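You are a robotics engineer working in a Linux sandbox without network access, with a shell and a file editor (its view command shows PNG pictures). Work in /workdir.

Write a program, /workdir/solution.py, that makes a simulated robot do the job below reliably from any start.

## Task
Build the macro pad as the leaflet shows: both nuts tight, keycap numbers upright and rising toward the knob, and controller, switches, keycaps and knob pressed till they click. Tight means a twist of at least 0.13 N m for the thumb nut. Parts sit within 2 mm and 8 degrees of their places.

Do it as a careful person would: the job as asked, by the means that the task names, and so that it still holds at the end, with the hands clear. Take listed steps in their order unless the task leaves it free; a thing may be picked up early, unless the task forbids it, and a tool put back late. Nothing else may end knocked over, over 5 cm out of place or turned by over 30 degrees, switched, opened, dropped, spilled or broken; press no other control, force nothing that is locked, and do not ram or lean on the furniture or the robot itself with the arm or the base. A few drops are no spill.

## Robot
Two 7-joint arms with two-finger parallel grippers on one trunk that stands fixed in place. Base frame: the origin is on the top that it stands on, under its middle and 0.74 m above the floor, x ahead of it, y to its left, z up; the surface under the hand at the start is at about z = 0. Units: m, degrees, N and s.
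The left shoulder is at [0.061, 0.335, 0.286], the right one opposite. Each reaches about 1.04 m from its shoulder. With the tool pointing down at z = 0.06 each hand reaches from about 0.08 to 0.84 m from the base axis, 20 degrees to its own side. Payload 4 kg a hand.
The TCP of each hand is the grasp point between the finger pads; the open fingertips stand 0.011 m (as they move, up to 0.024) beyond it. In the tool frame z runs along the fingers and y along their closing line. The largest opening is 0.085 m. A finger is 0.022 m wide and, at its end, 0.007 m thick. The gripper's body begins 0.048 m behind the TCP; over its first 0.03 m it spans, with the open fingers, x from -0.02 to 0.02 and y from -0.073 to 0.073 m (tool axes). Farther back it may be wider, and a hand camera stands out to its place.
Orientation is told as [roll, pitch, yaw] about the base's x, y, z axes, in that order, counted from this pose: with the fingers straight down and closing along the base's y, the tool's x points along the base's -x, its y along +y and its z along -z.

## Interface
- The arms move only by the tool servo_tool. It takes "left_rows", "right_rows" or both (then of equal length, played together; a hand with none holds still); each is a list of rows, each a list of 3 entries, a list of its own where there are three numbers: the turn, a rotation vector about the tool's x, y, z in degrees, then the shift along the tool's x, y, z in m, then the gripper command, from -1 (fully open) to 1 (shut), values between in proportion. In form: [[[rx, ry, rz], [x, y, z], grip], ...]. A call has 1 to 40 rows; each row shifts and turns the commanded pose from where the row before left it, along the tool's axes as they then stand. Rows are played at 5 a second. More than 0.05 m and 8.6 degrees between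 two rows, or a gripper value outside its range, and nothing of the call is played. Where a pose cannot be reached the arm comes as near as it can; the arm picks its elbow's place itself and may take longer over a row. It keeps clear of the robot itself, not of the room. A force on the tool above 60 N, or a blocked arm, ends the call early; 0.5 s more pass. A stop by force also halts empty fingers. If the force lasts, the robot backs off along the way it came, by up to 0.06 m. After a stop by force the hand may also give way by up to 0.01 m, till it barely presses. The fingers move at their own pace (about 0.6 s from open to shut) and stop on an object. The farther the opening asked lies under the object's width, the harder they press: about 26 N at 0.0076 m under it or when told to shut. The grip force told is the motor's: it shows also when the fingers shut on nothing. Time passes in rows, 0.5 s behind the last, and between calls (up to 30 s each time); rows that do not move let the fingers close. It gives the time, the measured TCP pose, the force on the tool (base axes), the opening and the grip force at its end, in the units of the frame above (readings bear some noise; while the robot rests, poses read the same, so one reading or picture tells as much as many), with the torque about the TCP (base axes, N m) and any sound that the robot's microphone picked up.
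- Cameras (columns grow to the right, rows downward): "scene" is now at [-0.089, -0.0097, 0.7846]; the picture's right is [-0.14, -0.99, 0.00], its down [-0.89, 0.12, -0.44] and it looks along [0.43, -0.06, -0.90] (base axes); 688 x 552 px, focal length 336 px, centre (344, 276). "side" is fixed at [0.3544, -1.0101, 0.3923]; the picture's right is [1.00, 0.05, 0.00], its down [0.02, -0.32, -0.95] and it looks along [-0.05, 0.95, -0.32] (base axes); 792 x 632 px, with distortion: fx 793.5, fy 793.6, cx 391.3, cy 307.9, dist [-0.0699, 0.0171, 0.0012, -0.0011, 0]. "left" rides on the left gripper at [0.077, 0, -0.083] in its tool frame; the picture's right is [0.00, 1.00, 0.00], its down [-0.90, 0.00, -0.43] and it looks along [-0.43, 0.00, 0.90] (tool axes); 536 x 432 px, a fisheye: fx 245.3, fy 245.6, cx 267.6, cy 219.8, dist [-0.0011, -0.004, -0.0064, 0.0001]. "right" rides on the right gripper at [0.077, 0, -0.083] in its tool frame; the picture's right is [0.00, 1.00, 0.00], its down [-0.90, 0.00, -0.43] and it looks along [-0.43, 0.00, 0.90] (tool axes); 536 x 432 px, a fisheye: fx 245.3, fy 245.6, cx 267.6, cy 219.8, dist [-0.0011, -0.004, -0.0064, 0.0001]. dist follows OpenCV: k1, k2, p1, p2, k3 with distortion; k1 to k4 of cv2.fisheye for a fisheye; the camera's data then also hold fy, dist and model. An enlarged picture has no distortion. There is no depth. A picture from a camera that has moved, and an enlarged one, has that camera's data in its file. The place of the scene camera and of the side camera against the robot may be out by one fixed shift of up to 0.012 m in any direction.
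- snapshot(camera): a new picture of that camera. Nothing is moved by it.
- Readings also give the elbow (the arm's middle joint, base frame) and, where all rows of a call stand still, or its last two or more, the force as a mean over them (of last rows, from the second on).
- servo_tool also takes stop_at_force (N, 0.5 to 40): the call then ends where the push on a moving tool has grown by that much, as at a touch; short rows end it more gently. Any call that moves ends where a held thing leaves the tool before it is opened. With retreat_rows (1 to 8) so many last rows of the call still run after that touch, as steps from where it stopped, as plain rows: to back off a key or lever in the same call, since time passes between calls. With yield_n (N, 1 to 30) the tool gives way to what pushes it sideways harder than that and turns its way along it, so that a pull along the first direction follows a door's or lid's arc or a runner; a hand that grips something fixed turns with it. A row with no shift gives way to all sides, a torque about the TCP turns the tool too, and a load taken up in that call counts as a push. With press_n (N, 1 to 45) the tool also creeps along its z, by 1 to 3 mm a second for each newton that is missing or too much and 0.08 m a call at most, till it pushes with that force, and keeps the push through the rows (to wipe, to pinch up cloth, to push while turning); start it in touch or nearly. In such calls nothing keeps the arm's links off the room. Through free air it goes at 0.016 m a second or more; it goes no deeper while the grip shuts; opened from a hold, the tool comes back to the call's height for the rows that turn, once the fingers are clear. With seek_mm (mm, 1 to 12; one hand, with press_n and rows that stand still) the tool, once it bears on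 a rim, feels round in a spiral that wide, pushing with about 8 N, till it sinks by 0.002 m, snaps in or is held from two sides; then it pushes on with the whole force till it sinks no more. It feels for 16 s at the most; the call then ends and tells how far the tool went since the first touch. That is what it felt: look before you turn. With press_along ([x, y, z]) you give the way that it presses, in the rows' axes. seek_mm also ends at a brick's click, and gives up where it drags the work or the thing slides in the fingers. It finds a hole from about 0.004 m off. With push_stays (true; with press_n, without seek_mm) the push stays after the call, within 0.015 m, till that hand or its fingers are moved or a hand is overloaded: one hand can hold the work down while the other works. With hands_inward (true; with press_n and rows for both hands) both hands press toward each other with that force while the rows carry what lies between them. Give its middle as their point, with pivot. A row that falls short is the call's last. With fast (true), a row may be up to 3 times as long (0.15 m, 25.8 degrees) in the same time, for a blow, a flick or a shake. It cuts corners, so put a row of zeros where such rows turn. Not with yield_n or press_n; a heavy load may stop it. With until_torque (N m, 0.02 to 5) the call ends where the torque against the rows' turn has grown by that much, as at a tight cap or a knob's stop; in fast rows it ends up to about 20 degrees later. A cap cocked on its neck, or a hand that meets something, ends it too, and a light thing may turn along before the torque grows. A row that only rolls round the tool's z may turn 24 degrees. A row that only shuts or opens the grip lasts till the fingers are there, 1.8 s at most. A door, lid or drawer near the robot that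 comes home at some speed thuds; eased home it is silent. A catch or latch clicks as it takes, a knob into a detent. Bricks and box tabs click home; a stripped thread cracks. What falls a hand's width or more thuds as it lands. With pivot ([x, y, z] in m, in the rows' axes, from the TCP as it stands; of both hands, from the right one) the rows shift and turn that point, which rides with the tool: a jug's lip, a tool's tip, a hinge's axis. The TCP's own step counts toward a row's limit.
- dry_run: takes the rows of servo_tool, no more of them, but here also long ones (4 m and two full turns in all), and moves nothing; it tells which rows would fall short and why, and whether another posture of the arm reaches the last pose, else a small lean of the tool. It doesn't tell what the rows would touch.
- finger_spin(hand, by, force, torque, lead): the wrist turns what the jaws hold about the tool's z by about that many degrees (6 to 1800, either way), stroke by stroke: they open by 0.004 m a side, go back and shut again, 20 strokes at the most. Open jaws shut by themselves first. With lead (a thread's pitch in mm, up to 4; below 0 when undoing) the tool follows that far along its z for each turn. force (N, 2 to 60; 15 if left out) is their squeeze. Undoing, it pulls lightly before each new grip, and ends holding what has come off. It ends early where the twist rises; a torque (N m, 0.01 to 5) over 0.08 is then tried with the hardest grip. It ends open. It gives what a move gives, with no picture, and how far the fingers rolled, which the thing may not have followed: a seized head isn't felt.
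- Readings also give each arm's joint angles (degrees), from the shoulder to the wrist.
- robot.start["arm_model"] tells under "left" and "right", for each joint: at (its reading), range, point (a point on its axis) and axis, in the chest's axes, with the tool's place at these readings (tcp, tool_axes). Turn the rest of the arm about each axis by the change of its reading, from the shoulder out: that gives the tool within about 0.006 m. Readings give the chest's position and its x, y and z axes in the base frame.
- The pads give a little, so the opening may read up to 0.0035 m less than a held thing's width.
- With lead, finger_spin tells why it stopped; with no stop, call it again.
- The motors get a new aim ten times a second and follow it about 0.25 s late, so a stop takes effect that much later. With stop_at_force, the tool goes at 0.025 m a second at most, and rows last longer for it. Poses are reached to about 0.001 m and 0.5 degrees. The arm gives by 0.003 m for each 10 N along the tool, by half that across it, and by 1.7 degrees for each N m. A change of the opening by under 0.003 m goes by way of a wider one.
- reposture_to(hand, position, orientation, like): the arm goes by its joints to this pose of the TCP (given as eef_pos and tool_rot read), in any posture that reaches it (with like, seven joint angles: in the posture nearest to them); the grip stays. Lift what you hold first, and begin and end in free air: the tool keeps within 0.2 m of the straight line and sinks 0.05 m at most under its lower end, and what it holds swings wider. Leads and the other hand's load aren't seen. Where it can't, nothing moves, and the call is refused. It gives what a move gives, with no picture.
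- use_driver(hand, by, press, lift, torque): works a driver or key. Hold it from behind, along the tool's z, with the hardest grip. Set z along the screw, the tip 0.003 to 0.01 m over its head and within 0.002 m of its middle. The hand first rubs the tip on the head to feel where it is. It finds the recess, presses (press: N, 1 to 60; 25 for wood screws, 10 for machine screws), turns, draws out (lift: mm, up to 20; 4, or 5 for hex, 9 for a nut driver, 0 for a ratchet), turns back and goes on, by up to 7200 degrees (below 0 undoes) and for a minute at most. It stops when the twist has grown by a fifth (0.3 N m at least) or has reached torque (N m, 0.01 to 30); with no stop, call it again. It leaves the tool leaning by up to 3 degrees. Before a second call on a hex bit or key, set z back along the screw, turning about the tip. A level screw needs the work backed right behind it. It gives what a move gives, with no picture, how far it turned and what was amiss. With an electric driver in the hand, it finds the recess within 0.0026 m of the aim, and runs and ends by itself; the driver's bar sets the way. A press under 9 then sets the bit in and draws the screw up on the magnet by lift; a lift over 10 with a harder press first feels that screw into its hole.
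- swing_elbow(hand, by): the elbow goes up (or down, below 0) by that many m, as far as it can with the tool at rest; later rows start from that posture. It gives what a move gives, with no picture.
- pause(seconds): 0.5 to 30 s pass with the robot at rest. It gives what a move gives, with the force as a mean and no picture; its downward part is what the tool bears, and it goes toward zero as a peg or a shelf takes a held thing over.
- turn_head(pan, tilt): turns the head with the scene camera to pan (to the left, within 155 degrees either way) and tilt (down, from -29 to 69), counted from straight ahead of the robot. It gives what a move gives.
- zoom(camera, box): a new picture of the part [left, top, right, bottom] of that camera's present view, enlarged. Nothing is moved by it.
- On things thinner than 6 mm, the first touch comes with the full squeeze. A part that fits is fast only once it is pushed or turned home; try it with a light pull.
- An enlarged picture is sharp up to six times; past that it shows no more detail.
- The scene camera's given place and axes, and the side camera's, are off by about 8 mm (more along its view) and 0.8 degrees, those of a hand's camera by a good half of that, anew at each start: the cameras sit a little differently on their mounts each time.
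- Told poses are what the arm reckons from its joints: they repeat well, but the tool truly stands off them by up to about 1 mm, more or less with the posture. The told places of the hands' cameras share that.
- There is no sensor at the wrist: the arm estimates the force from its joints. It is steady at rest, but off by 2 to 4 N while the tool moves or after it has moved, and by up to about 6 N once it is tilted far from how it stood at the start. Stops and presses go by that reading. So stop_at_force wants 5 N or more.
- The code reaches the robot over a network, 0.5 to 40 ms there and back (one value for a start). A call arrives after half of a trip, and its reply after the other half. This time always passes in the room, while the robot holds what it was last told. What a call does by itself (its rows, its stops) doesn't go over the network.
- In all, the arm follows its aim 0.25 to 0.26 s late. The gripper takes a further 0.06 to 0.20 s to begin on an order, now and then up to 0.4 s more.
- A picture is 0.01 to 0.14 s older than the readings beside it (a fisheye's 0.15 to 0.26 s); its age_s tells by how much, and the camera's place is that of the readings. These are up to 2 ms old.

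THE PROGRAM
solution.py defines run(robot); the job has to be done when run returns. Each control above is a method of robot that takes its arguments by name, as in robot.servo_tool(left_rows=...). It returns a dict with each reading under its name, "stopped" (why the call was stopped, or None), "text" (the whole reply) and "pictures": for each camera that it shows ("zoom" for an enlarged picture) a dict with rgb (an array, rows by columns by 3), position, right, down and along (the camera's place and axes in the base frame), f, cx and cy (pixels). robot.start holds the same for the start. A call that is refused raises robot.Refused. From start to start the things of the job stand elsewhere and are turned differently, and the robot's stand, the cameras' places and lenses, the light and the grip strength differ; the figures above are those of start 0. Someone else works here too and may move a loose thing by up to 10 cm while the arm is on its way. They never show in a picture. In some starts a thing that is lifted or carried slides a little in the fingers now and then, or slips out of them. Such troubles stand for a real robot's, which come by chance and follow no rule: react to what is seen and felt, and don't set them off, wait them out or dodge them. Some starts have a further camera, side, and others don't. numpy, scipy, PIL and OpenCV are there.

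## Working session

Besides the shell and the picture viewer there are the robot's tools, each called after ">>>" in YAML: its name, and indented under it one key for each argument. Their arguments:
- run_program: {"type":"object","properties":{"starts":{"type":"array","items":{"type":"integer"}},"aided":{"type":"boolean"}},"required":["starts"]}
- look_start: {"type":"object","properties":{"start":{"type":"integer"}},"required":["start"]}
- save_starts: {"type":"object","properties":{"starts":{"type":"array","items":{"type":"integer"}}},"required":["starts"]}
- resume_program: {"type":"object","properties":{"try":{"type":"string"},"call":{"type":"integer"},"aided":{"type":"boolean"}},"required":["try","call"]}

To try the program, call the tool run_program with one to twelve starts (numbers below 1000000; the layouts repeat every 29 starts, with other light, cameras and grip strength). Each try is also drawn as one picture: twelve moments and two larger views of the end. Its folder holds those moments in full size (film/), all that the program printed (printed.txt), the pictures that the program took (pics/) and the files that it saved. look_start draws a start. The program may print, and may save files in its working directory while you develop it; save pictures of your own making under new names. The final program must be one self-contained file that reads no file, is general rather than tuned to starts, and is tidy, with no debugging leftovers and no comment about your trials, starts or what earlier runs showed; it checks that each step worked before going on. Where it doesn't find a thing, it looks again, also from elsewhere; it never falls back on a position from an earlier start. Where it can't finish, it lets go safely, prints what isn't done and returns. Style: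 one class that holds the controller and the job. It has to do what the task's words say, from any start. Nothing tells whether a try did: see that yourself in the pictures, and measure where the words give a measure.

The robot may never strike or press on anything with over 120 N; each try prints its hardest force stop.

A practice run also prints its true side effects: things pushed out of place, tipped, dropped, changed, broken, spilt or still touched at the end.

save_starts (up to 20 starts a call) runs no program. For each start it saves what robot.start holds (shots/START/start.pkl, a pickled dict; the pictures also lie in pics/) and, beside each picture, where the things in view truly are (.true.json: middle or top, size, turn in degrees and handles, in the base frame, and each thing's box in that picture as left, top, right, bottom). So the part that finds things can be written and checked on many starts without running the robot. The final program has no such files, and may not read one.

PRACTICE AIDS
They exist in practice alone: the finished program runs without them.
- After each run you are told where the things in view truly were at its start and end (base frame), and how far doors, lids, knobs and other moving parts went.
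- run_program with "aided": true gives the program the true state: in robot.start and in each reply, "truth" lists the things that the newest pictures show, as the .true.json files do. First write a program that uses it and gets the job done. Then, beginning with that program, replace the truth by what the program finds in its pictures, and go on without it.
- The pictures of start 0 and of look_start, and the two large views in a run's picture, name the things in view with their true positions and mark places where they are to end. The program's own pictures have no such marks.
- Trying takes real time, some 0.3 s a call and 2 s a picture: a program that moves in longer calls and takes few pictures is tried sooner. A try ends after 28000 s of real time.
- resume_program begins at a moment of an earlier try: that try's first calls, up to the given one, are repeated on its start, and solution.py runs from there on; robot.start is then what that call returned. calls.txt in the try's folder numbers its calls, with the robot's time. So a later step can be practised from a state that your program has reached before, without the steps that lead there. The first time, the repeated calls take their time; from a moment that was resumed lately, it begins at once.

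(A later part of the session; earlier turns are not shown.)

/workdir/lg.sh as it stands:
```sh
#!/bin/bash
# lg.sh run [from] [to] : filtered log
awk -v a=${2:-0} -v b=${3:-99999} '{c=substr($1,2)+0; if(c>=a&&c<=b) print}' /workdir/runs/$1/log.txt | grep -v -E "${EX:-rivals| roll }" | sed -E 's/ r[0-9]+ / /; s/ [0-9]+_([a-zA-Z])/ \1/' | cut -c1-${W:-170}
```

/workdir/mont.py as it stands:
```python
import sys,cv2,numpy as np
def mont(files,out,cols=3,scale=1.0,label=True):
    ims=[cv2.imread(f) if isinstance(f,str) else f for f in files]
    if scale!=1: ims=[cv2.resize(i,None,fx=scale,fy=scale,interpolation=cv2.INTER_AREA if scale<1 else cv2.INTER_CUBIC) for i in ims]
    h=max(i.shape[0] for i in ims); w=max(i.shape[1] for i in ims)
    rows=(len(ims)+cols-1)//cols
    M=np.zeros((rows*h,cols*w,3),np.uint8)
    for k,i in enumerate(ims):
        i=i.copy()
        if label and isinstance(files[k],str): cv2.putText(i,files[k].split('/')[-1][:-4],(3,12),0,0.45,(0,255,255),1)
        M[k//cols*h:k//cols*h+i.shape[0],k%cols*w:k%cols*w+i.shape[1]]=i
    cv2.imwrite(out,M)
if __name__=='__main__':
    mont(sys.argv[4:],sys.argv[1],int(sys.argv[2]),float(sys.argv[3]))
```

>>> run_program:
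  starts: [106,105,118,62,119,92,64,74,100,126,133,116]

```text
start 106: the program ran to its end; ended at 1477 s after 1186 calls; force stops 0; side effects: none; picture: runs/037_start106/film.png
truly, at the start (base frame, m): macro pad base middle [0.309, 0.012, 0.017], turned -86.0 degrees; circuit board middle [0.396, 0.161, 0.023], turned -88.0 degrees; switch plate middle [0.431, -0.087, 0.014], turned -87.0 degrees; thumb nut middle [0.211, -0.09, 0.006], turned 62.0 degrees; thumb nut middle [0.493, -0.244, 0.006], turned -168.0 degrees; blue controller middle [0.145, 0.378, 0.006], turned -17.0 degrees; key switch middle [0.507, 0.462, 0.008], turned -69.0 degrees; key switch middle [0.191, 0.071, 0.008], turned -77.0 degrees; key switch middle [0.491, 0.302, 0.008], turned -104.0 degrees; key switch middle [0.319, 0.29, 0.007], turned -53.0 degrees; key switch middle [0.243, 0.103, 0.008], turned -112.0 degrees; key switch middle [0.464, 0.125, 0.008], turned 103.0 degrees; red keycap middle [0.36, -0.276, 0.006], turned -120.0 degrees; orange keycap middle [0.139, -0.023, 0.006], turned 73.0 degrees; yellow keycap middle [0.417, -0.21, 0.006], turned -61.0 degrees; green keycap middle [0.432, -0.382, 0.006], turned -155.0 degrees
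truly, at the end (base frame, m): macro pad base middle [0.304, 0.01, 0.017], turned -86.0 degrees; circuit board middle [0.305, 0.011, 0.029], turned -86.0 degrees; switch plate middle [0.305, 0.011, 0.022], turned -86.0 degrees; thumb nut middle [0.303, 0.086, 0.03], turned -56.0 degrees; thumb nut middle [0.315, -0.065, 0.03], turned -111.0 degrees; blue controller middle [0.297, 0.122, 0.026], turned -85.0 degrees; key switch middle [0.301, 0.039, 0.026], turned -84.0 degrees; key switch middle [0.311, 0.002, 0.026], turned -86.0 degrees; key switch middle [0.307, 0.021, 0.026], turned -86.0 degrees; key switch middle [0.306, -0.037, 0.026], turned 4.0 degrees; key switch middle [0.31, -0.017, 0.026], turned -87.0 degrees; key switch middle [0.295, 0.058, 0.026], turned 94.0 degrees; red keycap middle [0.295, 0.058, 0.037], turned -85.0 degrees; orange keycap middle [0.301, 0.039, 0.037], turned -88.0 degrees; yellow keycap middle [0.307, 0.021, 0.037], turned -85.0 degrees; green keycap middle [0.311, 0.002, 0.037], turned -86.0 degrees
The macro pad is built.

start 105: the program ran to its end; ended at 2638 s after 2141 calls; force stops 0; side effects: none; picture: runs/037_start105/film.png
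truly, at the start (base frame, m): macro pad base middle [0.146, 0.086, 0.017], turned 70.0 degrees; circuit board middle [0.384, 0.177, 0.023], turned -95.0 degrees; switch plate middle [0.327, -0.067, 0.014], turned -69.0 degrees; thumb nut middle [0.419, -0.23, 0.006], turned 89.0 degrees; thumb nut middle [0.629, -0.235, 0.006], turned -179.0 degrees; blue controller middle [0.344, 0.447, 0.006], turned 101.0 degrees; key switch middle [0.35, 0.328, 0.008], turned 53.0 degrees; key switch middle [0.134, 0.262, 0.008], turned -57.0 degrees; key switch middle [0.455, 0.172, 0.008], turned -110.0 degrees; key switch middle [0.481, 0.299, 0.008], turned -74.0 degrees; key switch middle [0.406, 0.409, 0.008], turned 64.0 degrees; key switch middle [0.214, 0.388, 0.008], turned 103.0 degrees; red keycap middle [0.434, -0.112, 0.006], turned -55.0 degrees; orange keycap middle [0.224, -0.102, 0.006], turned -59.0 degrees; yellow keycap middle [0.217, -0.318, 0.006], turned -59.0 degrees; green keycap middle [0.208, -0.225, 0.006], turned -172.0 degrees
truly, at the end (base frame, m): macro pad base middle [0.143, 0.087, 0.017], turned 67.0 degrees; circuit board middle [0.143, 0.087, 0.029], turned 67.0 degrees; switch plate middle [0.143, 0.087, 0.022], turned 67.0 degrees; thumb nut middle [0.109, 0.019, 0.03], turned 120.0 degrees; thumb nut middle [0.167, 0.159, 0.03], turned -168.0 degrees; blue controller middle [0.099, -0.017, 0.026], turned 67.0 degrees; key switch middle [0.151, 0.114, 0.026], turned 67.0 degrees; key switch middle [0.137, 0.079, 0.026], turned 67.0 degrees; key switch middle [0.163, 0.13, 0.026], turned -22.0 degrees; key switch middle [0.134, 0.059, 0.026], turned 68.0 degrees; key switch middle [0.141, 0.098, 0.026], turned 67.0 degrees; key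 switch middle [0.13, 0.04, 0.026], turned -113.0 degrees; red keycap middle [0.13, 0.04, 0.037], turned 68.0 degrees; orange keycap middle [0.134, 0.059, 0.037], turned 67.0 degrees; yellow keycap middle [0.137, 0.079, 0.037], turned 67.0 degrees; green keycap middle [0.141, 0.098, 0.037], turned 68.0 degrees
FAILED knob the knob would not go into its place
The macro pad is built.

start 118: the program ran to its end; ended at 2529 s after 1874 calls; force stops 0; side effects: none; picture: runs/037_start118/film.png
truly, at the start (base frame, m): macro pad base middle [0.269, -0.031, 0.017], turned -89.0 degrees; circuit board middle [0.39, 0.079, 0.023], turned -90.0 degrees; switch plate middle [0.353, -0.165, 0.014], turned -90.0 degrees; thumb nut middle [0.38, -0.402, 0.006], turned 149.0 degrees; thumb nut middle [0.094, -0.075, 0.006], turned -163.0 degrees; blue controller middle [0.203, 0.372, 0.006], turned -133.0 degrees; key switch middle [0.131, -0.124, 0.008], turned -101.0 degrees; key switch middle [0.2, 0.103, 0.008], turned 51.0 degrees; key switch middle [0.352, 0.229, 0.008], turned 49.0 degrees; key switch middle [0.162, 0.139, 0.008], turned 2.0 degrees; key switch middle [0.169, -0.035, 0.008], turned 113.0 degrees; key switch middle [0.199, 0.051, 0.008], turned 45.0 degrees; red keycap middle [0.326, -0.303, 0.006], turned -67.0 degrees; orange keycap middle [0.385, -0.305, 0.006], turned 6.0 degrees; yellow keycap middle [0.193, -0.358, 0.006], turned -113.0 degrees; green keycap middle [0.463, -0.342, 0.006], turned -71.0 degrees
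truly, at the end (base frame, m): macro pad base middle [0.265, -0.029, 0.017], turned -88.0 degrees; circuit board middle [0.265, -0.03, 0.029], turned -88.0 degrees; switch plate middle [0.265, -0.03, 0.022], turned -88.0 degrees; thumb nut middle [0.267, 0.047, 0.03], turned -152.0 degrees; thumb nut middle [0.272, -0.105, 0.03], turned 172.0 degrees; blue controller middle [0.262, 0.082, 0.026], turned -88.0 degrees; key switch middle [0.265, -0.077, 0.026], turned -88.0 degrees; key switch middle [0.262, -0.001, 0.026], turned -89.0 degrees; key switch middle [0.269, -0.058, 0.026], turned 92.0 degrees; key switch middle [0.258, 0.018, 0.026], turned 92.0 degrees; key switch middle [0.272, -0.039, 0.026], turned -88.0 degrees; key switch middle [0.268, -0.02, 0.026], turned -88.0 degrees; red keycap middle [0.258, 0.018, 0.037], turned -89.0 degrees; orange keycap middle [0.262, -0.001, 0.037], turned -88.0 degrees; yellow keycap middle [0.268, -0.02, 0.037], turned -88.0 degrees; green keycap middle [0.272, -0.039, 0.037], turned -88.0 degrees
FAILED knob the knob would not go into its place
The macro pad is built.

start 62: the program ran to its end; ended at 2449 s after 1839 calls; force stops 0; side effects: none; picture: runs/037_start62/film.png
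truly, at the start (base frame, m): macro pad base middle [0.311, 0.078, 0.017], turned -84.0 degrees; circuit board middle [0.423, 0.23, 0.023], turned -95.0 degrees; switch plate middle [0.403, -0.015, 0.014], turned -90.0 degrees; thumb nut middle [0.431, -0.327, 0.006], turned -47.0 degrees; thumb nut middle [0.357, -0.214, 0.006], turned -105.0 degrees; blue controller middle [0.13, 0.469, 0.006], turned -57.0 degrees; key switch middle [0.293, 0.514, 0.008], turned 117.0 degrees; key switch middle [0.325, 0.476, 0.008], turned 28.0 degrees; key switch middle [0.325, 0.246, 0.008], turned 78.0 degrees; key switch middle [0.182, 0.062, 0.008], turned -13.0 degrees; key switch middle [0.157, 0.235, 0.008], turned -52.0 degrees; key switch middle [0.223, 0.35, 0.008], turned -40.0 degrees; red keycap middle [0.196, -0.064, 0.006], turned -104.0 degrees; orange keycap middle [0.411, -0.168, 0.006], turned 138.0 degrees; yellow keycap middle [0.222, -0.156, 0.006], turned -68.0 degrees; green keycap middle [0.24, 0.191, 0.006], turned -109.0 degrees
truly, at the end (base frame, m): macro pad base middle [0.311, 0.077, 0.017], turned -85.0 degrees; circuit board middle [0.311, 0.076, 0.029], turned -85.0 degrees; switch plate middle [0.311, 0.076, 0.022], turned -85.0 degrees; thumb nut middle [0.322, 0.002, 0.03], turned 4.0 degrees; thumb nut middle [0.309, 0.153, 0.03], turned 141.0 degrees; blue controller middle [0.173, 0.307, 0.005], turned 94.0 degrees; key switch middle [0.301, 0.123, 0.026], turned 95.0 degrees; key switch middle [0.316, 0.048, 0.026], turned -85.0 degrees; key switch middle [0.313, 0.086, 0.026], turned -85.0 degrees; key switch middle [0.313, 0.029, 0.026], turned -85.0 degrees; key switch middle [0.318, 0.068, 0.026], turned -85.0 degrees;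 key switch middle [0.306, 0.105, 0.026], turned -86.0 degrees; red keycap middle [0.301, 0.123, 0.037], turned -85.0 degrees; orange keycap middle [0.306, 0.105, 0.037], turned -85.0 degrees; yellow keycap middle [0.313, 0.086, 0.037], turned -85.0 degrees; green keycap middle [0.318, 0.068, 0.037], turned -84.0 degrees
FAILED controller the controller is nowhere to be seen
FAILED keycap F5 the keycap F5 would not go into its place
The macro pad is built.

start 119: the program ran to its end; ended at 1881 s after 1413 calls; force stops 0; side effects: none; picture: runs/037_start119/film.png
truly, at the start (base frame, m): macro pad base middle [0.247, -0.039, 0.017], turned -87.0 degrees; circuit board middle [0.358, 0.11, 0.023], turned -75.0 degrees; switch plate middle [0.375, -0.168, 0.014], turned -94.0 degrees; thumb nut middle [0.206, -0.484, 0.006], turned 141.0 degrees; thumb nut middle [0.163, -0.345, 0.006], turned -38.0 degrees; blue controller middle [0.082, 0.076, 0.006], turned -63.0 degrees; key switch middle [0.178, -0.06, 0.008], turned 117.0 degrees; key switch middle [0.124, 0.258, 0.008], turned -22.0 degrees; key switch middle [0.216, 0.303, 0.008], turned 102.0 degrees; key switch middle [0.437, 0.255, 0.008], turned 80.0 degrees; key switch middle [0.498, 0.288, 0.008], turned -175.0 degrees; key switch middle [0.069, 0.157, 0.008], turned -90.0 degrees; red keycap middle [0.342, -0.291, 0.006], turned -92.0 degrees; orange keycap middle [0.153, -0.301, 0.006], turned 31.0 degrees; yellow keycap middle [0.232, -0.37, 0.006], turned -112.0 degrees; green keycap middle [0.315, -0.085, 0.006], turned 169.0 degrees
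truly, at the end (base frame, m): macro pad base middle [0.248, -0.039, 0.017], turned -86.0 degrees; circuit board middle [0.248, -0.038, 0.029], turned -86.0 degrees; switch plate middle [0.248, -0.038, 0.022], turned -86.0 degrees; thumb nut middle [0.206, -0.484, 0.006], turned 141.0 degrees; thumb nut middle [0.258, -0.114, 0.03], turned -93.0 degrees; blue controller middle [0.24, 0.073, 0.026], turned -85.0 degrees; key switch middle [0.244, -0.01, 0.026], turned -86.0 degrees; key switch middle [0.254, -0.048, 0.026], turned -86.0 degrees; key switch middle [0.253, -0.067, 0.026], turned 94.0 degrees; key switch middle [0.249, -0.086, 0.026], turned -86.0 degrees; key switch middle [0.238, 0.009, 0.026], turned -175.0 degrees; key switch middle [0.25, -0.029, 0.026], turned 94.0 degrees; red keycap middle [0.238, 0.009, 0.037], turned -86.0 degrees; orange keycap middle [0.153, -0.301, 0.006], turned 31.0 degrees; yellow keycap middle [0.25, -0.029, 0.037], turned -86.0 degrees; green keycap middle [0.254, -0.048, 0.037], turned -87.0 degrees
FAILED nut the nut would not go into its place
FAILED keycap F2 the keycap F2 is nowhere to be seen
The macro pad is built.

start 92: the program ran to its end; ended at 2345 s after 1688 calls; force stops 0; side effects: none; picture: runs/037_start92/film.png
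truly, at the start (base frame, m): macro pad base middle [0.296, -0.065, 0.017], turned -92.0 degrees; circuit board middle [0.462, 0.265, 0.013], turned 0.0 degrees; switch plate middle [0.404, -0.138, 0.014], turned -77.0 degrees; thumb nut middle [0.193, -0.375, 0.006], turned 20.0 degrees; thumb nut middle [0.204, -0.271, 0.006], turned 117.0 degrees; blue controller middle [0.523, 0.35, 0.006], turned 48.0 degrees; key switch middle [0.123, 0.069, 0.008], turned -47.0 degrees; key switch middle [0.089, 0.115, 0.008], turned -133.0 degrees; key switch middle [0.226, 0.014, 0.008], turned 162.0 degrees; key switch middle [0.406, -0.023, 0.008], turned 170.0 degrees; key switch middle [0.473, 0.31, 0.008], turned 47.0 degrees; key switch middle [0.133, -0.057, 0.008], turned 50.0 degrees; red keycap middle [0.445, -0.277, 0.006], turned -72.0 degrees; orange keycap middle [0.363, -0.265, 0.006], turned 162.0 degrees; yellow keycap middle [0.45, -0.356, 0.006], turned -121.0 degrees; green keycap middle [0.395, -0.415, 0.006], turned -179.0 degrees
truly, at the end (base frame, m): macro pad base middle [0.298, -0.066, 0.017], turned -92.0 degrees; circuit board middle [0.298, -0.067, 0.029], turned -92.0 degrees; switch plate middle [0.298, -0.067, 0.022], turned -92.0 degrees; thumb nut middle [0.301, -0.143, 0.03], turned -68.0 degrees; thumb nut middle [0.305, 0.009, 0.03], turned 127.0 degrees; blue controller middle [0.511, 0.326, 0.005], turned 154.0 degrees; key switch middle [0.304, -0.076, 0.026], turned -92.0 degrees; key switch middle [0.301, -0.057, 0.026], turned -92.0 degrees; key switch middle [0.297, -0.038, 0.026], turned 89.0 degrees; key switch middle [0.294, -0.019, 0.026], turned 88.0 degrees; key switch middle [0.295, -0.114, 0.026], turned -92.0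 degrees; key switch middle [0.3, -0.096, 0.026], turned 88.0 degrees; red keycap middle [0.294, -0.019, 0.037], turned -92.0 degrees; orange keycap middle [0.297, -0.038, 0.037], turned -89.0 degrees; yellow keycap middle [0.301, -0.057, 0.037], turned -94.0 degrees; green keycap middle [0.304, -0.076, 0.037], turned -92.0 degrees
FAILED controller the controller would not go into its place
FAILED keycap F5 the keycap F5 would not go into its place
FAILED knob the knob is nowhere to be seen
The macro pad is built.

start 64: the program ran to its end; ended at 2518 s after 1700 calls; force stops 0; side effects: none; picture: runs/037_start64/film.png
truly, at the start (base frame, m): macro pad base middle [0.281, 0.083, 0.017], turned -91.0 degrees; circuit board middle [0.434, 0.241, 0.023], turned -77.0 degrees; switch plate middle [0.444, -0.025, 0.014], turned -112.0 degrees; thumb nut middle [0.374, -0.256, 0.006], turned 56.0 degrees; thumb nut middle [0.489, -0.22, 0.006], turned 46.0 degrees; blue controller middle [0.172, 0.264, 0.006], turned -119.0 degrees; key switch middle [0.546, 0.395, 0.008], turned -14.0 degrees; key switch middle [0.332, 0.374, 0.02], turned -121.0 degrees; key switch middle [0.319, 0.283, 0.008], turned 37.0 degrees; key switch middle [0.222, 0.164, 0.008], turned -144.0 degrees; key switch middle [0.222, 0.3, 0.008], turned -30.0 degrees; key switch middle [0.341, 0.512, 0.008], turned 168.0 degrees; red keycap middle [0.283, -0.188, 0.006], turned -86.0 degrees; orange keycap middle [0.237, -0.18, 0.006], turned 51.0 degrees; yellow keycap middle [0.35, -0.203, 0.006], turned -105.0 degrees; green keycap middle [0.513, -0.274, 0.006], turned -32.0 degrees
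truly, at the end (base frame, m): macro pad base middle [0.283, 0.084, 0.017], turned -92.0 degrees; circuit board middle [0.283, 0.084, 0.029], turned -92.0 degrees; switch plate middle [0.283, 0.083, 0.022], turned -92.0 degrees; thumb nut middle [0.291, 0.16, 0.03], turned 11.0 degrees; thumb nut middle [0.489, -0.22, 0.006], turned 46.0 degrees; blue controller middle [0.288, 0.196, 0.026], turned -92.0 degrees; key switch middle [0.708, 0.264, 0.008], turned 115.0 degrees; key switch middle [0.289, 0.074, 0.026], turned -91.0 degrees; key switch middle [0.285, 0.055, 0.026], turned -93.0 degrees; key switch middle [0.287, 0.093, 0.026], turned -3.0 degrees; key switch middle [0.282, 0.112, 0.026], turned 88.0 degrees; key switch middle [0.279, 0.131, 0.026], turned -92.0 degrees; red keycap middle [0.279, 0.131, 0.037], turned -92.0 degrees; orange keycap middle [0.282, 0.112, 0.037], turned -93.0 degrees; yellow keycap middle [0.287, 0.093, 0.037], turned -92.0 degrees; green keycap middle [0.289, 0.074, 0.037], turned -92.0 degrees
FAILED nut the nut is nowhere to be seen
FAILED switch neither hand reaches the place
FAILED keycap F6 the keycap F6 is nowhere to be seen
FAILED knob the knob is nowhere to be seen
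The macro pad is built.

start 74: the program ran to its end; ended at 2753 s after 2011 calls; force stops 0; side effects: none; picture: runs/037_start74/film.png
truly, at the start (base frame, m): macro pad base middle [0.202, 0.21, 0.017], turned 171.0 degrees; circuit board middle [0.381, 0.343, 0.023], turned -92.0 degrees; switch plate middle [0.411, 0.036, 0.014], turned -103.0 degrees; thumb nut middle [0.438, -0.21, 0.006], turned 88.0 degrees; thumb nut middle [0.144, 0.095, 0.006], turned -19.0 degrees; blue controller middle [0.483, 0.387, 0.006], turned -169.0 degrees; key switch middle [0.2, 0.395, 0.008], turned 8.0 degrees; key switch middle [0.491, 0.314, 0.008], turned -179.0 degrees; key switch middle [0.259, 0.116, 0.008], turned -69.0 degrees; key switch middle [0.322, 0.514, 0.008], turned -135.0 degrees; key switch middle [0.142, 0.369, 0.008], turned -138.0 degrees; key switch middle [0.22, 0.286, 0.008], turned 6.0 degrees; red keycap middle [0.418, -0.13, 0.006], turned -105.0 degrees; orange keycap middle [0.293, -0.237, 0.006], turned -110.0 degrees; yellow keycap middle [0.21, -0.221, 0.006], turned -64.0 degrees; green keycap middle [0.251, -0.025, 0.006], turned -114.0 degrees
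truly, at the end (base frame, m): macro pad base middle [0.202, 0.209, 0.017], turned 170.0 degrees; circuit board middle [0.202, 0.209, 0.029], turned 170.0 degrees; switch plate middle [0.202, 0.209, 0.022], turned 170.0 degrees; thumb nut middle [0.126, 0.217, 0.03], turned 158.0 degrees; thumb nut middle [0.276, 0.191, 0.03], turned 3.0 degrees; blue controller middle [0.312, 0.189, 0.026], turned 171.0 degrees; key switch middle [0.211, 0.204, 0.026], turned -9.0 degrees; key switch middle [0.25, 0.207, 0.026], turned -10.0 degrees; key switch middle [0.191, 0.204, 0.026], turned -10.0 degrees; key switch middle [0.23, 0.206, 0.026], turned -11.0 degrees; key switch middle [0.155, 0.219, 0.026], turned -10.0 degrees; key switch middle [0.173, 0.211, 0.026], turned -101.0 degrees; red keycap middle [0.25, 0.207, 0.037], turned 170.0 degrees; orange keycap middle [0.23, 0.206, 0.037], turned 170.0 degrees; yellow keycap middle [0.211, 0.204, 0.037], turned 166.0 degrees; green keycap middle [0.191, 0.204, 0.037], turned 171.0 degrees
FAILED knob the knob is nowhere to be seen
The macro pad is built.

start 100: the program ran to its end; ended at 1774 s after 1301 calls; force stops 0; side effects: none; picture: runs/037_start100/film.png
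truly, at the start (base frame, m): macro pad base middle [0.246, 0.064, 0.017], turned 88.0 degrees; circuit board middle [0.421, 0.305, 0.021], turned 93.0 degrees; switch plate middle [0.388, 0.01, 0.014], turned -92.0 degrees; thumb nut middle [0.48, -0.173, 0.006], turned -11.0 degrees; thumb nut middle [0.329, -0.305, 0.006], turned -60.0 degrees; blue controller middle [0.355, 0.535, 0.006], turned -78.0 degrees; key switch middle [0.183, 0.177, 0.008], turned 119.0 degrees; key switch middle [0.484, 0.342, 0.008], turned 95.0 degrees; key switch middle [0.197, 0.274, 0.008], turned 48.0 degrees; key switch middle [0.323, 0.176, 0.008], turned -117.0 degrees; key switch middle [0.186, 0.394, 0.008], turned 56.0 degrees; key switch middle [0.518, 0.419, 0.008], turned 89.0 degrees; red keycap middle [0.425, -0.15, 0.006], turned -106.0 degrees; orange keycap middle [0.162, 0.028, 0.006], turned 54.0 degrees; yellow keycap middle [0.266, -0.216, 0.006], turned -90.0 degrees; green keycap middle [0.288, -0.308, 0.006], turned 47.0 degrees
truly, at the end (base frame, m): macro pad base middle [0.236, 0.063, 0.017], turned 89.0 degrees; circuit board middle [0.236, 0.064, 0.029], turned 89.0 degrees; switch plate middle [0.236, 0.064, 0.022], turned 89.0 degrees; thumb nut middle [0.233, 0.14, 0.03], turned -50.0 degrees; thumb nut middle [0.229, -0.012, 0.03], turned -25.0 degrees; blue controller middle [0.233, -0.048, 0.026], turned 89.0 degrees; key switch middle [0.241, 0.016, 0.026], turned 89.0 degrees; key switch middle [0.237, 0.035, 0.026], turned 89.0 degrees; key switch middle [0.23, 0.073, 0.026], turned 88.0 degrees; key switch middle [0.239, 0.111, 0.026], turned 177.0 degrees; key switch middle [0.233, 0.092, 0.026], turned 89.0 degrees; key switch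 middle [0.232, 0.054, 0.026], turned 89.0 degrees; red keycap middle [0.241, 0.016, 0.037], turned 88.0 degrees; orange keycap middle [0.237, 0.035, 0.037], turned 89.0 degrees; yellow keycap middle [0.232, 0.054, 0.037], turned 89.0 degrees; green keycap middle [0.23, 0.073, 0.037], turned 88.0 degrees
The macro pad is built.

start 126: the program ran to its end; ended at 1886 s after 1451 calls; force stops 0; side effects: none; picture: runs/037_start126/film.png
truly, at the start (base frame, m): macro pad base middle [0.178, -0.138, 0.017], turned -27.0 degrees; circuit board middle [0.403, -0.035, 0.023], turned -90.0 degrees; switch plate middle [0.411, -0.327, 0.014], turned -93.0 degrees; thumb nut middle [0.234, -0.347, 0.006], turned 94.0 degrees; thumb nut middle [0.268, -0.396, 0.006], turned -168.0 degrees; blue controller middle [0.533, 0.149, 0.006], turned -151.0 degrees; key switch middle [0.46, -0.091, 0.008], turned -175.0 degrees; key switch middle [0.15, 0.038, 0.008], turned -132.0 degrees; key switch middle [0.211, 0.143, 0.008], turned 169.0 degrees; key switch middle [0.127, -0.01, 0.008], turned -180.0 degrees; key switch middle [0.492, 0.054, 0.008], turned -75.0 degrees; key switch middle [0.272, -0.277, 0.008], turned -42.0 degrees; red keycap middle [0.207, -0.476, 0.006], turned -117.0 degrees; orange keycap middle [0.421, -0.207, 0.006], turned -159.0 degrees; yellow keycap middle [0.253, -0.507, 0.006], turned -114.0 degrees; green keycap middle [0.416, -0.46, 0.006], turned 4.0 degrees
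truly, at the end (base frame, m): macro pad base middle [0.179, -0.132, 0.017], turned -28.0 degrees; circuit board middle [0.178, -0.132, 0.029], turned -28.0 degrees; switch plate middle [0.179, -0.132, 0.022], turned -28.0 degrees; thumb nut middle [0.248, -0.163, 0.03], turned 104.0 degrees; thumb nut middle [0.114, -0.092, 0.03], turned 83.0 degrees; blue controller middle [0.08, -0.079, 0.026], turned -28.0 degrees; key switch middle [0.134, -0.115, 0.026], turned 152.0 degrees; key switch middle [0.153, -0.12, 0.026], turned 152.0 degrees; key switch middle [0.22, -0.156, 0.026], turned -118.0 degrees; key switch middle [0.205, -0.143, 0.026], turned -29.0 degrees; key switch middle [0.172, -0.125, 0.026], turned -28.0 degrees; key switch middle [0.19, -0.131, 0.026], turned -28.0 degrees; red keycap middle [0.134, -0.115, 0.037], turned -27.0 degrees; orange keycap middle [0.153, -0.12, 0.037], turned -27.0 degrees; yellow keycap middle [0.172, -0.125, 0.037], turned -29.0 degrees; green keycap middle [0.19, -0.131, 0.037], turned -30.0 degrees
The macro pad is built.

start 133: the program ran to its end; ended at 411 s after 303 calls; force stops 0; side effects: none; picture: runs/037_start133/film.png
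truly, at the start (base frame, m): macro pad base middle [0.253, 0.078, 0.017], turned -93.0 degrees; circuit board middle [0.353, 0.215, 0.023], turned -90.0 degrees; switch plate middle [0.358, -0.08, 0.014], turned -78.0 degrees; thumb nut middle [0.334, -0.256, 0.006], turned -46.0 degrees; thumb nut middle [0.408, -0.247, 0.006], turned -46.0 degrees; blue controller middle [0.185, 0.435, 0.006], turned 63.0 degrees; key switch middle [0.077, 0.264, 0.008], turned -102.0 degrees; key switch middle [0.188, 0.222, 0.008], turned -133.0 degrees; key switch middle [0.424, 0.187, 0.008], turned 59.0 degrees; key switch middle [0.133, 0.104, 0.008], turned 28.0 degrees; key switch middle [0.167, 0.338, 0.008], turned 61.0 degrees; key switch middle [0.482, 0.281, 0.008], turned 104.0 degrees; red keycap middle [0.23, -0.109, 0.006], turned -88.0 degrees; orange keycap middle [0.202, -0.241, 0.006], turned -153.0 degrees; yellow keycap middle [0.331, -0.198, 0.006], turned -109.0 degrees; green keycap middle [0.175, -0.058, 0.006], turned 75.0 degrees
truly, at the end (base frame, m): macro pad base middle [0.252, 0.078, 0.017], turned -93.0 degrees; circuit board middle [0.252, 0.078, 0.029], turned -93.0 degrees; switch plate middle [0.303, 0.075, 0.014], turned -93.0 degrees; thumb nut middle [0.334, -0.256, 0.006], turned -46.0 degrees; thumb nut middle [0.408, -0.247, 0.006], turned -46.0 degrees; blue controller middle [0.185, 0.435, 0.006], turned 63.0 degrees; key switch middle [0.077, 0.264, 0.008], turned -102.0 degrees; key switch middle [0.188, 0.222, 0.008], turned -133.0 degrees; key switch middle [0.424, 0.187, 0.008], turned 59.0 degrees; key switch middle [0.133, 0.104, 0.008], turned 28.0 degrees; key switch middle [0.167, 0.338, 0.008], turned 61.0 degrees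; key switch middle [0.482, 0.281, 0.008], turned 104.0 degrees; red keycap middle [0.23, -0.109, 0.006], turned -88.0 degrees; orange keycap middle [0.202, -0.241, 0.006], turned -153.0 degrees; yellow keycap middle [0.331, -0.198, 0.006], turned -109.0 degrees; green keycap middle [0.175, -0.058, 0.006], turned 75.0 degrees
FAILED plate the plate would not go into its place
Cannot go on: the plate would not go into its place.
Not fitted: plate, nut, nut, controller, switch, switch, switch, switch, switch, switch, keycap F1, keycap F2, keycap F3, keycap F4, keycap F5, keycap F6, knob.

start 116: the program ran to its end; ended at 369 s after 223 calls; force stops 0; side effects: none; picture: runs/037_start116/film.png
truly, at the start (base frame, m): macro pad base middle [0.133, -0.042, 0.017], turned -107.0 degrees; circuit board middle [0.299, -0.033, 0.018], turned 73.0 degrees; switch plate middle [0.359, -0.217, 0.014], turned -86.0 degrees; thumb nut middle [0.386, -0.333, 0.006], turned 161.0 degrees; thumb nut middle [0.488, -0.302, 0.006], turned -116.0 degrees; blue controller middle [0.43, 0.23, 0.006], turned 130.0 degrees; key switch middle [0.247, 0.158, 0.008], turned 179.0 degrees; key switch middle [0.056, 0.197, 0.008], turned -34.0 degrees; key switch middle [0.548, 0.287, 0.008], turned 10.0 degrees; key switch middle [0.229, 0.236, 0.02], turned 126.0 degrees; key switch middle [0.179, 0.16, 0.008], turned -19.0 degrees; key switch middle [0.219, 0.118, 0.008], turned 138.0 degrees; red keycap middle [0.287, -0.187, 0.006], turned -81.0 degrees; orange keycap middle [0.211, -0.36, 0.006], turned -110.0 degrees; yellow keycap middle [0.227, -0.217, 0.006], turned -123.0 degrees; green keycap middle [0.355, -0.106, 0.006], turned 79.0 degrees
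truly, at the end (base frame, m): macro pad base middle [0.133, -0.042, 0.017], turned -107.0 degrees; circuit board middle [0.061, 0.043, 0.018], turned 153.0 degrees; switch plate middle [0.359, -0.217, 0.014], turned -86.0 degrees; thumb nut middle [0.386, -0.333, 0.006], turned 161.0 degrees; thumb nut middle [0.488, -0.302, 0.006], turned -116.0 degrees; blue controller middle [0.43, 0.23, 0.006], turned 130.0 degrees; key switch middle [0.247, 0.158, 0.008], turned 179.0 degrees; key switch middle [0.056, 0.197, 0.008], turned -34.0 degrees; key switch middle [0.548, 0.287, 0.008], turned 10.0 degrees; key switch middle [0.229, 0.236, 0.02], turned 126.0 degrees; key switch middle [0.179, 0.16, 0.008], turned -19.0 degrees; key switch middle [0.219, 0.118, 0.008], turned 138.0 degrees; red keycap middle [0.287, -0.187, 0.006], turned -81.0 degrees; orange keycap middle [0.211, -0.36, 0.006], turned -110.0 degrees; yellow keycap middle [0.227, -0.217, 0.006], turned -123.0 degrees; green keycap middle [0.355, -0.106, 0.006], turned 79.0 degrees
FAILED board the board is nowhere to be seen
Cannot go on: the board is nowhere to be seen.
Not fitted: board, plate, nut, nut, controller, switch, switch, switch, switch, switch, switch, keycap F1, keycap F2, keycap F3, keycap F4, keycap F5, keycap F6, knob.
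```

```bash
cd /workdir; for r in runs/037_*; do echo $r $(grep -E "=====|FAILED|STOP" $r/log.txt | sed -E 's/ t[0-9]+ r[0-9]+ / /; s/===== //; s/STOP [a-z_]+ DROP.*/D/; s/STOP.*left the tool.*/SLIP/; s/(STOP.{50}).*/\1/; s/FAILED.*/FAILED/; s/ (keycap F.|switch|nut|board|plate|controller|knob)$//' | tr '\n' ';' | sed -E 's/c([0-9]+) /\1:/g'); done
```

```text
runs/037_start100 20:0;39:D;119:1;131:SLIP;148:D;182:2;198:D;371:3;523:4;547:D;565:5;608:6;624:D;662:7;701:8;747:9;815:10;906:11;922:SLIP;962:12;985:D;1044:13;1081:14;1122:15;1144:D;1194:16;1232:17;1247:D;1248:SLIP;1289:18 None;
runs/037_start105 21:0;43:D;61:SLIP;125:1;138:D;178:2;201:D;644:3;805:4;827:D;876:5;925:6;947:D;998:7;1063:8;1082:SLIP;1131:9;1172:10;1264:SLIP;1357:11;1392:12;1409:D;1517:13;1560:14;1603:15;1616:D;1654:16;1691:17;1711:D;2125:FAILED;2129:18 None;
runs/037_start106 20:0;32:D;74:1;86:D;128:2;141:D;278:3;414:4;456:D;475:5;542:6;571:D;608:7;645:8;688:9;767:10;835:11;889:12;927:13;987:14;1028:15;1042:D;1082:16;1120:17;1136:D;1174:18 None;
runs/037_start116 20:0;40:D;59:SLIP;74:SLIP;218:FAILED;
runs/037_start118 21:0;45:D;130:1;144:D;185:2;199:D;356:3;512:4;533:D;576:5;620:6;633:D;724:7;765:8;806:9;849:10;889:11;928:12;951:D;1023:13;1085:14;1126:15;1140:D;1186:16;1226:17;1243:D;1855:FAILED;1860:18 None;
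runs/037_start119 20:0;32:D;75:1;89:D;132:2;151:D;269:FAILED;273:3;531:4;559:D;576:5;616:6;632:D;825:7;866:8;932:9;968:10;1014:11;1060:12;1131:FAILED;1135:13;1194:14;1234:15;1253:D;1303:16;1342:17;1357:D;1358:SLIP;1401:18 None;
runs/037_start126 20:0;43:D;107:1;130:D;184:2;226:D;394:3;545:4;574:D;592:5;640:6;657:D;709:7;749:8;790:9;897:10;996:11;1102:12;1122:D;1174:13;1250:14;1287:15;1329:16;1369:17;1389:D;1438:18 None;
runs/037_start133 20:0;43:D;128:1;149:D;297:FAILED;
runs/037_start62 20:0;44:D;111:1;122:D;163:2;176:D;313:3;460:4;494:D;629:FAILED;633:5;684:6;708:D;748:7;788:8;837:9;900:10;1001:11;1114:12;1127:D;1157:SLIP;1229:13;1243:SLIP;1296:14;1335:15;1354:D;1578:FAILED;1583:16;1770:17;1786:D;1821:18 None;
runs/037_start64 20:0;32:D;77:1;97:D;163:2;325:3;400:FAILED;404:4;418:D;458:5;503:6;522:D;590:7;608:SLIP;656:8;696:9;734:10;888:FAILED;894:11;931:12;946:D;987:13;1032:14;1078:15;1094:D;1273:16;1403:FAILED;1407:17;1424:D;1679:FAILED;1684:18 None;
runs/037_start74 20:0;34:D;99:1;120:D;175:2;191:D;362:3;540:SLIP;678:4;705:D;733:5;776:6;793:D;846:7;912:8;952:9;1048:10;1165:11;1202:12;1218:D;1262:SLIP;1301:13;1343:14;1387:15;1403:D;1486:16;1525:17;1546:D;1611:SLIP;1994:FAILED;1999:18 None;
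runs/037_start92 20:0;53:D;96:1;110:D;153:2;168:D;183:SLIP;323:3;481:4;502:D;619:FAILED;623:5;667:6;682:D;683:SLIP;745:7;782:8;820:9;872:10;909:11;926:SLIP;990:12;1030:13;1071:14;1113:15;1137:D;1312:FAILED;1335:16;1375:17;1393:D;1671:FAILED;1676:18 None;
```

```bash
cd /workdir; W=130 ./lg.sh 037_start119 132 273 | head -90; echo; W=130 ./lg.sh 037_start119 1060 1135; echo;  W=130 ./lg.sh 037_start64 325 404
```

```text
c132 t152 pad 0.778 [0.42 0.29 -0.60] [246.5 -38.4 -0.9] yaw -86.6 tilt 0.1
c132 t152 seated 0.912 [0.2 -0.2 -0.1] yaw 0.2 tilt 0.1
c132 t152 off [0.19 -0.19 -0.13] 0.109 0.169
c132 t152 ===== 2 nut
c136 t157 nut 0.380 0.572 0.636 [238.8 -371.1 9.7] yaw -112.6 tilt 86.3
c137 t157 nut 0.875 0.349 0.505 [161.8 -344.5 0.6] yaw 6.3 tilt 0.1
c137 t157 grasp left move (220 30) 6 0.752 0.866 4.395 0.027 [67 55 0 68 -36 54 94]
c142 t170 close 0.882 [163.3 -345.8 -0.8] yaw 6.9 tilt 0.3
c144 t174 down None [-0.12 0.60 -0.20] (0.500 1.000 -0.600)
c145 t175 shut 0.018 23.700 (-0.600 1.400 0.200)
c150 t178 held 0.859 [0.20 -0.49 -0.30] [-0.25 0.19 -0.58] 0.018
c151 t184 STOP reposture_to DROP the held thing left the tool (([0.34 -0.01 0.09] [29.40 42.70 -4.20 96.70 -28.30 58.60 135.70]) (
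c156 t188 nut 0.847 0.542 0.658 [323.7 5.8 12.2] yaw -5.0 tilt 178.8
c159 t195 drag [-0.00 -0.04 0] -0.008 (0.300 0.500 0.900)
c160 t198 dragged [0.00 -0.04 -0.01] (0.500 3.300 7.500)
c165 t201 nut 0.801 0.521 0.682 [324.7 -30.7 12.1] yaw -4.7 tilt 179.6
c168 t208 drag [0.03 -0.02 0] -0.008 (-0.400 -0.400 0.000)
c169 t210 dragged [0.03 -0.02 -0.01] (-3.600 1.200 7.200)
c174 t214 nut 0.813 0.512 0.701 [355.5 -48.3 12.1] yaw 17.3 tilt 179.6
c177 t221 drag [-0.03 0.02 0] -0.008 (-0.800 -1.200 -0.300)
c178 t223 dragged [-0.03 0.02 -0.01] (4.200 -1.500 7.300)
c183 t226 nut 0.787 0.509 0.669 [325.4 -31.8 12.1] yaw -5.0 tilt 179.5
c186 t234 drag [0.03 -0.02 0] -0.008 (0.000 -1.300 -1.100)
c187 t236 dragged [0.03 -0.02 -0.01] (-1.900 0.800 7.500)
c192 t239 nut 0.812 0.521 0.686 [357.1 -50.0 12.0] yaw 16.7 tilt 179.7
c195 t247 drag [-0.03 0.02 0] -0.008 (-0.700 -0.400 1.000)
c196 t249 dragged [-0.03 0.02 -0.01] (3.800 -1.000 8.500)
c201 t252 nut 0.803 0.496 0.673 [328.0 -34.0 12.1] yaw -5.1 tilt 179.5
c204 t260 drag [0.04 -0.01 0] -0.008 (1.100 0.200 0.300)
c205 t262 dragged [0.04 -0.01 -0.01] (-2.200 0.600 7.100)
c210 t265 nut 0.809 0.486 0.668 [363.0 -44.1 12.1] yaw 16.7 tilt 179.4
c213 t273 drag [-0.04 0.01 0] -0.008 (-1.100 -1.500 -0.200)
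c214 t275 dragged [-0.03 0.01 -0.01] (4.800 -0.800 7.700)
c219 t278 nut 0.774 0.536 0.673 [329.4 -36.3 12.6] yaw -5.2 tilt 176.0
c222 t286 drag [-0.01 0.04 0] -0.009 (0.000 -0.300 -0.900)
c223 t288 dragged [-0.01 0.04 -0.01] (0.900 -2.200 6.100)
c228 t291 nut 0.824 0.489 0.644 [321.6 -1.3 12.1] yaw 17.5 tilt 179.6
c231 t298 drag [0.01 -0.04 0] -0.008 (0.600 -1.100 0.000)
c232 t300 dragged [0.01 -0.04 -0.01] (-0.500 1.200 7.500)
c237 t304 nut 0.801 0.505 0.670 [332.4 -38.8 12.1] yaw 17.2 tilt 179.6
c240 t311 drag [-0.02 0.03 0] -0.008 (-0.100 -0.300 -0.400)
c241 t313 dragged [-0.02 0.03 -0.01] (2.200 -4.300 6.100)
c246 t316 nut 0.783 0.501 0.652 [315.8 -6.6 12.1] yaw 17.6 tilt 179.1
c249 t324 drag [0.02 -0.03 0] -0.008 (-0.500 0.100 -0.600)
c250 t326 dragged [0.02 -0.03 -0.01] (-0.200 3.000 8.900)
c255 t329 nut 0.797 0.514 0.673 [333.5 -37.8 12.0] yaw 17.5 tilt 179.7
c258 t337 drag [-0.02 0.03 0] -0.008 (1.200 0.600 -0.400)
c259 t339 dragged [-0.02 0.03 -0.01] (3.700 -3.900 5.000)
c264 t342 nut 0.806 0.503 0.661 [315.2 -7.3 12.1] yaw 17.3 tilt 179.1
c267 t350 drag [0.02 -0.03 0] -0.008 (0.200 -0.200 -0.400)
c268 t352 dragged [0.02 -0.03 -0.01] (-1.300 2.000 7.800)
c269 t353 FAILED nut the nut would not go into its place
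c273 t359 ===== 3 nut

c1060 t1439 pad 0.537 [-0.07 0.22 -0.01] [248.1 -37.9 -0.8] yaw -86.1 tilt 0.2
c1060 t1439 seated 0.741 [0.2 -0.1 1.1] yaw 0.6 tilt 3.2
c1060 t1439 off [0.16 -0.10 1.11] 3.163 0.575
c1060 t1439 ===== 12 keycap F2
c1070 t1446 via [-44 -17 1 101 1 88 122]
c1074 t1452 via [-19 -14 1 71 1 102 109]
c1086 t1474 via [-60 -15 3 128 1 67 123] [-98 -22 -3 131 -4 68 96]
c1091 t1484 via [-73 -32 15 115 -1 90 96] [-33 -24 2 79 -0 103 81]
c1110 t1523 keycapF2 0.835 0.202 0.347 [153.3 -302.0 0.6] yaw 31.5 tilt 0.1
c1131 t1572 FAILED keycap F2 the keycap F2 is nowhere to be seen
c1135 t1578 ===== 13 keycap F3

c325 t392 pad 0.668 [0.47 -0.17 0.59] [283.0 83.9 0.2] yaw -91.9 tilt 0.0
c325 t392 seated 0.787 [-0.1 -0.3 0.1] yaw 11.5 tilt 0.4
c325 t392 off [-0.13 -0.33 0.09] 0.442 0
c325 t392 ===== 3 nut
c329 t397 nut 0.409 0.615 0.815 [359.9 -206.5 31.2] yaw -107.1 tilt 82.7
c333 t401 nut 0.521 0.438 0.674 [489.5 -218.8 16.5] yaw 1.2 tilt 179.3
c400 t534 FAILED nut the nut is nowhere to be seen
c404 t538 ===== 4 controller
```

```bash
cd /workdir; ls runs/037_start64/dbg | sed -n 1,400p | grep jpg | tr '\n' ' ' | cut -c1-1500; python3 mont.py /tmp/m.png 3 0.8 runs/037_start119/dbg/1110_keycapF2.jpg runs/037_start64/dbg/333_nut.jpg runs/037_start64/dbg/329_nut.jpg $(ls runs/037_start119/pics/*zoom.png | sed -n 5,7p)
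```

```text
004_pads_left.jpg 008_pads_right.jpg 020_base.jpg 023_board.jpg 027_close.jpg 035_board.jpg 039_close.jpg 050_held.jpg 054_held.jpg 059_held.jpg 059_pad.jpg 064_held.jpg 071_held.jpg 077_pad.jpg 077_seated.jpg 080_plate.jpg 084_close.jpg 092_held.jpg 096_held.jpg 1002_held.jpg 1005_held.jpg 1009_held.jpg 1009_pad.jpg 1013_held.jpg 1024_pad.jpg 1024_seated.jpg 1032_pad.jpg 1032_seated.jpg 1037_keycapF4.jpg 1041_close.jpg 1050_held.jpg 1053_held.jpg 1057_held.jpg 1057_pad.jpg 105_plate.jpg 1064_held.jpg 1078_pad.jpg 1078_seated.jpg 1082_keycapF5.jpg 1086_close.jpg 1093_held.jpg 1101_pad.jpg 1101_seated.jpg 1105_keycapF5.jpg 1109_close.jpg 110_close.jpg 1117_held.jpg 1120_held.jpg 1124_held.jpg 1124_pad.jpg 1128_base.jpg 1131_held.jpg 1135_held.jpg 1135_pad.jpg 1139_base.jpg 1142_held.jpg 1146_held.jpg 1146_pad.jpg 1150_base.jpg 1153_held.jpg 1157_held.jpg 1157_pad.jpg 1161_base.jpg 1164_held.jpg 1168_held.jpg 1168_pad.jpg 1172_base.jpg 1175_held.jpg 1179_held.jpg 1179_pad.jpg 1183_base.jpg 1193_keycapF5.jpg 1197_close.jpg 119_held.jpg 1204_held.jpg 1207_held.jpg 1211_held.jpg 1211_pad.jpg 1215_base.jpg 1218_held.jpg 1222_held.jpg 1222_pad.jpg 1226_base.jpg 1229_held.jpg 1233_held.jpg 1233_pad.jpg 1237_base.jpg 123_held.jpg 1240_held.jpg 1244_held.jpg 1244_pad.jpg 1248_base.jpg 1251_held.jpg 1255_held.jpg 1255_pad.jpg 1262_held.jpg 1273_pad.jpg 1273_seated.jpg 1277_keycapF6.jpg 1282_close.jpg 128_held.jpg 128_pad.jpg 1290_held.jpg 1293_held.jpg 1297_held.jpg 1297_pad.jpg 1301_ba
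```

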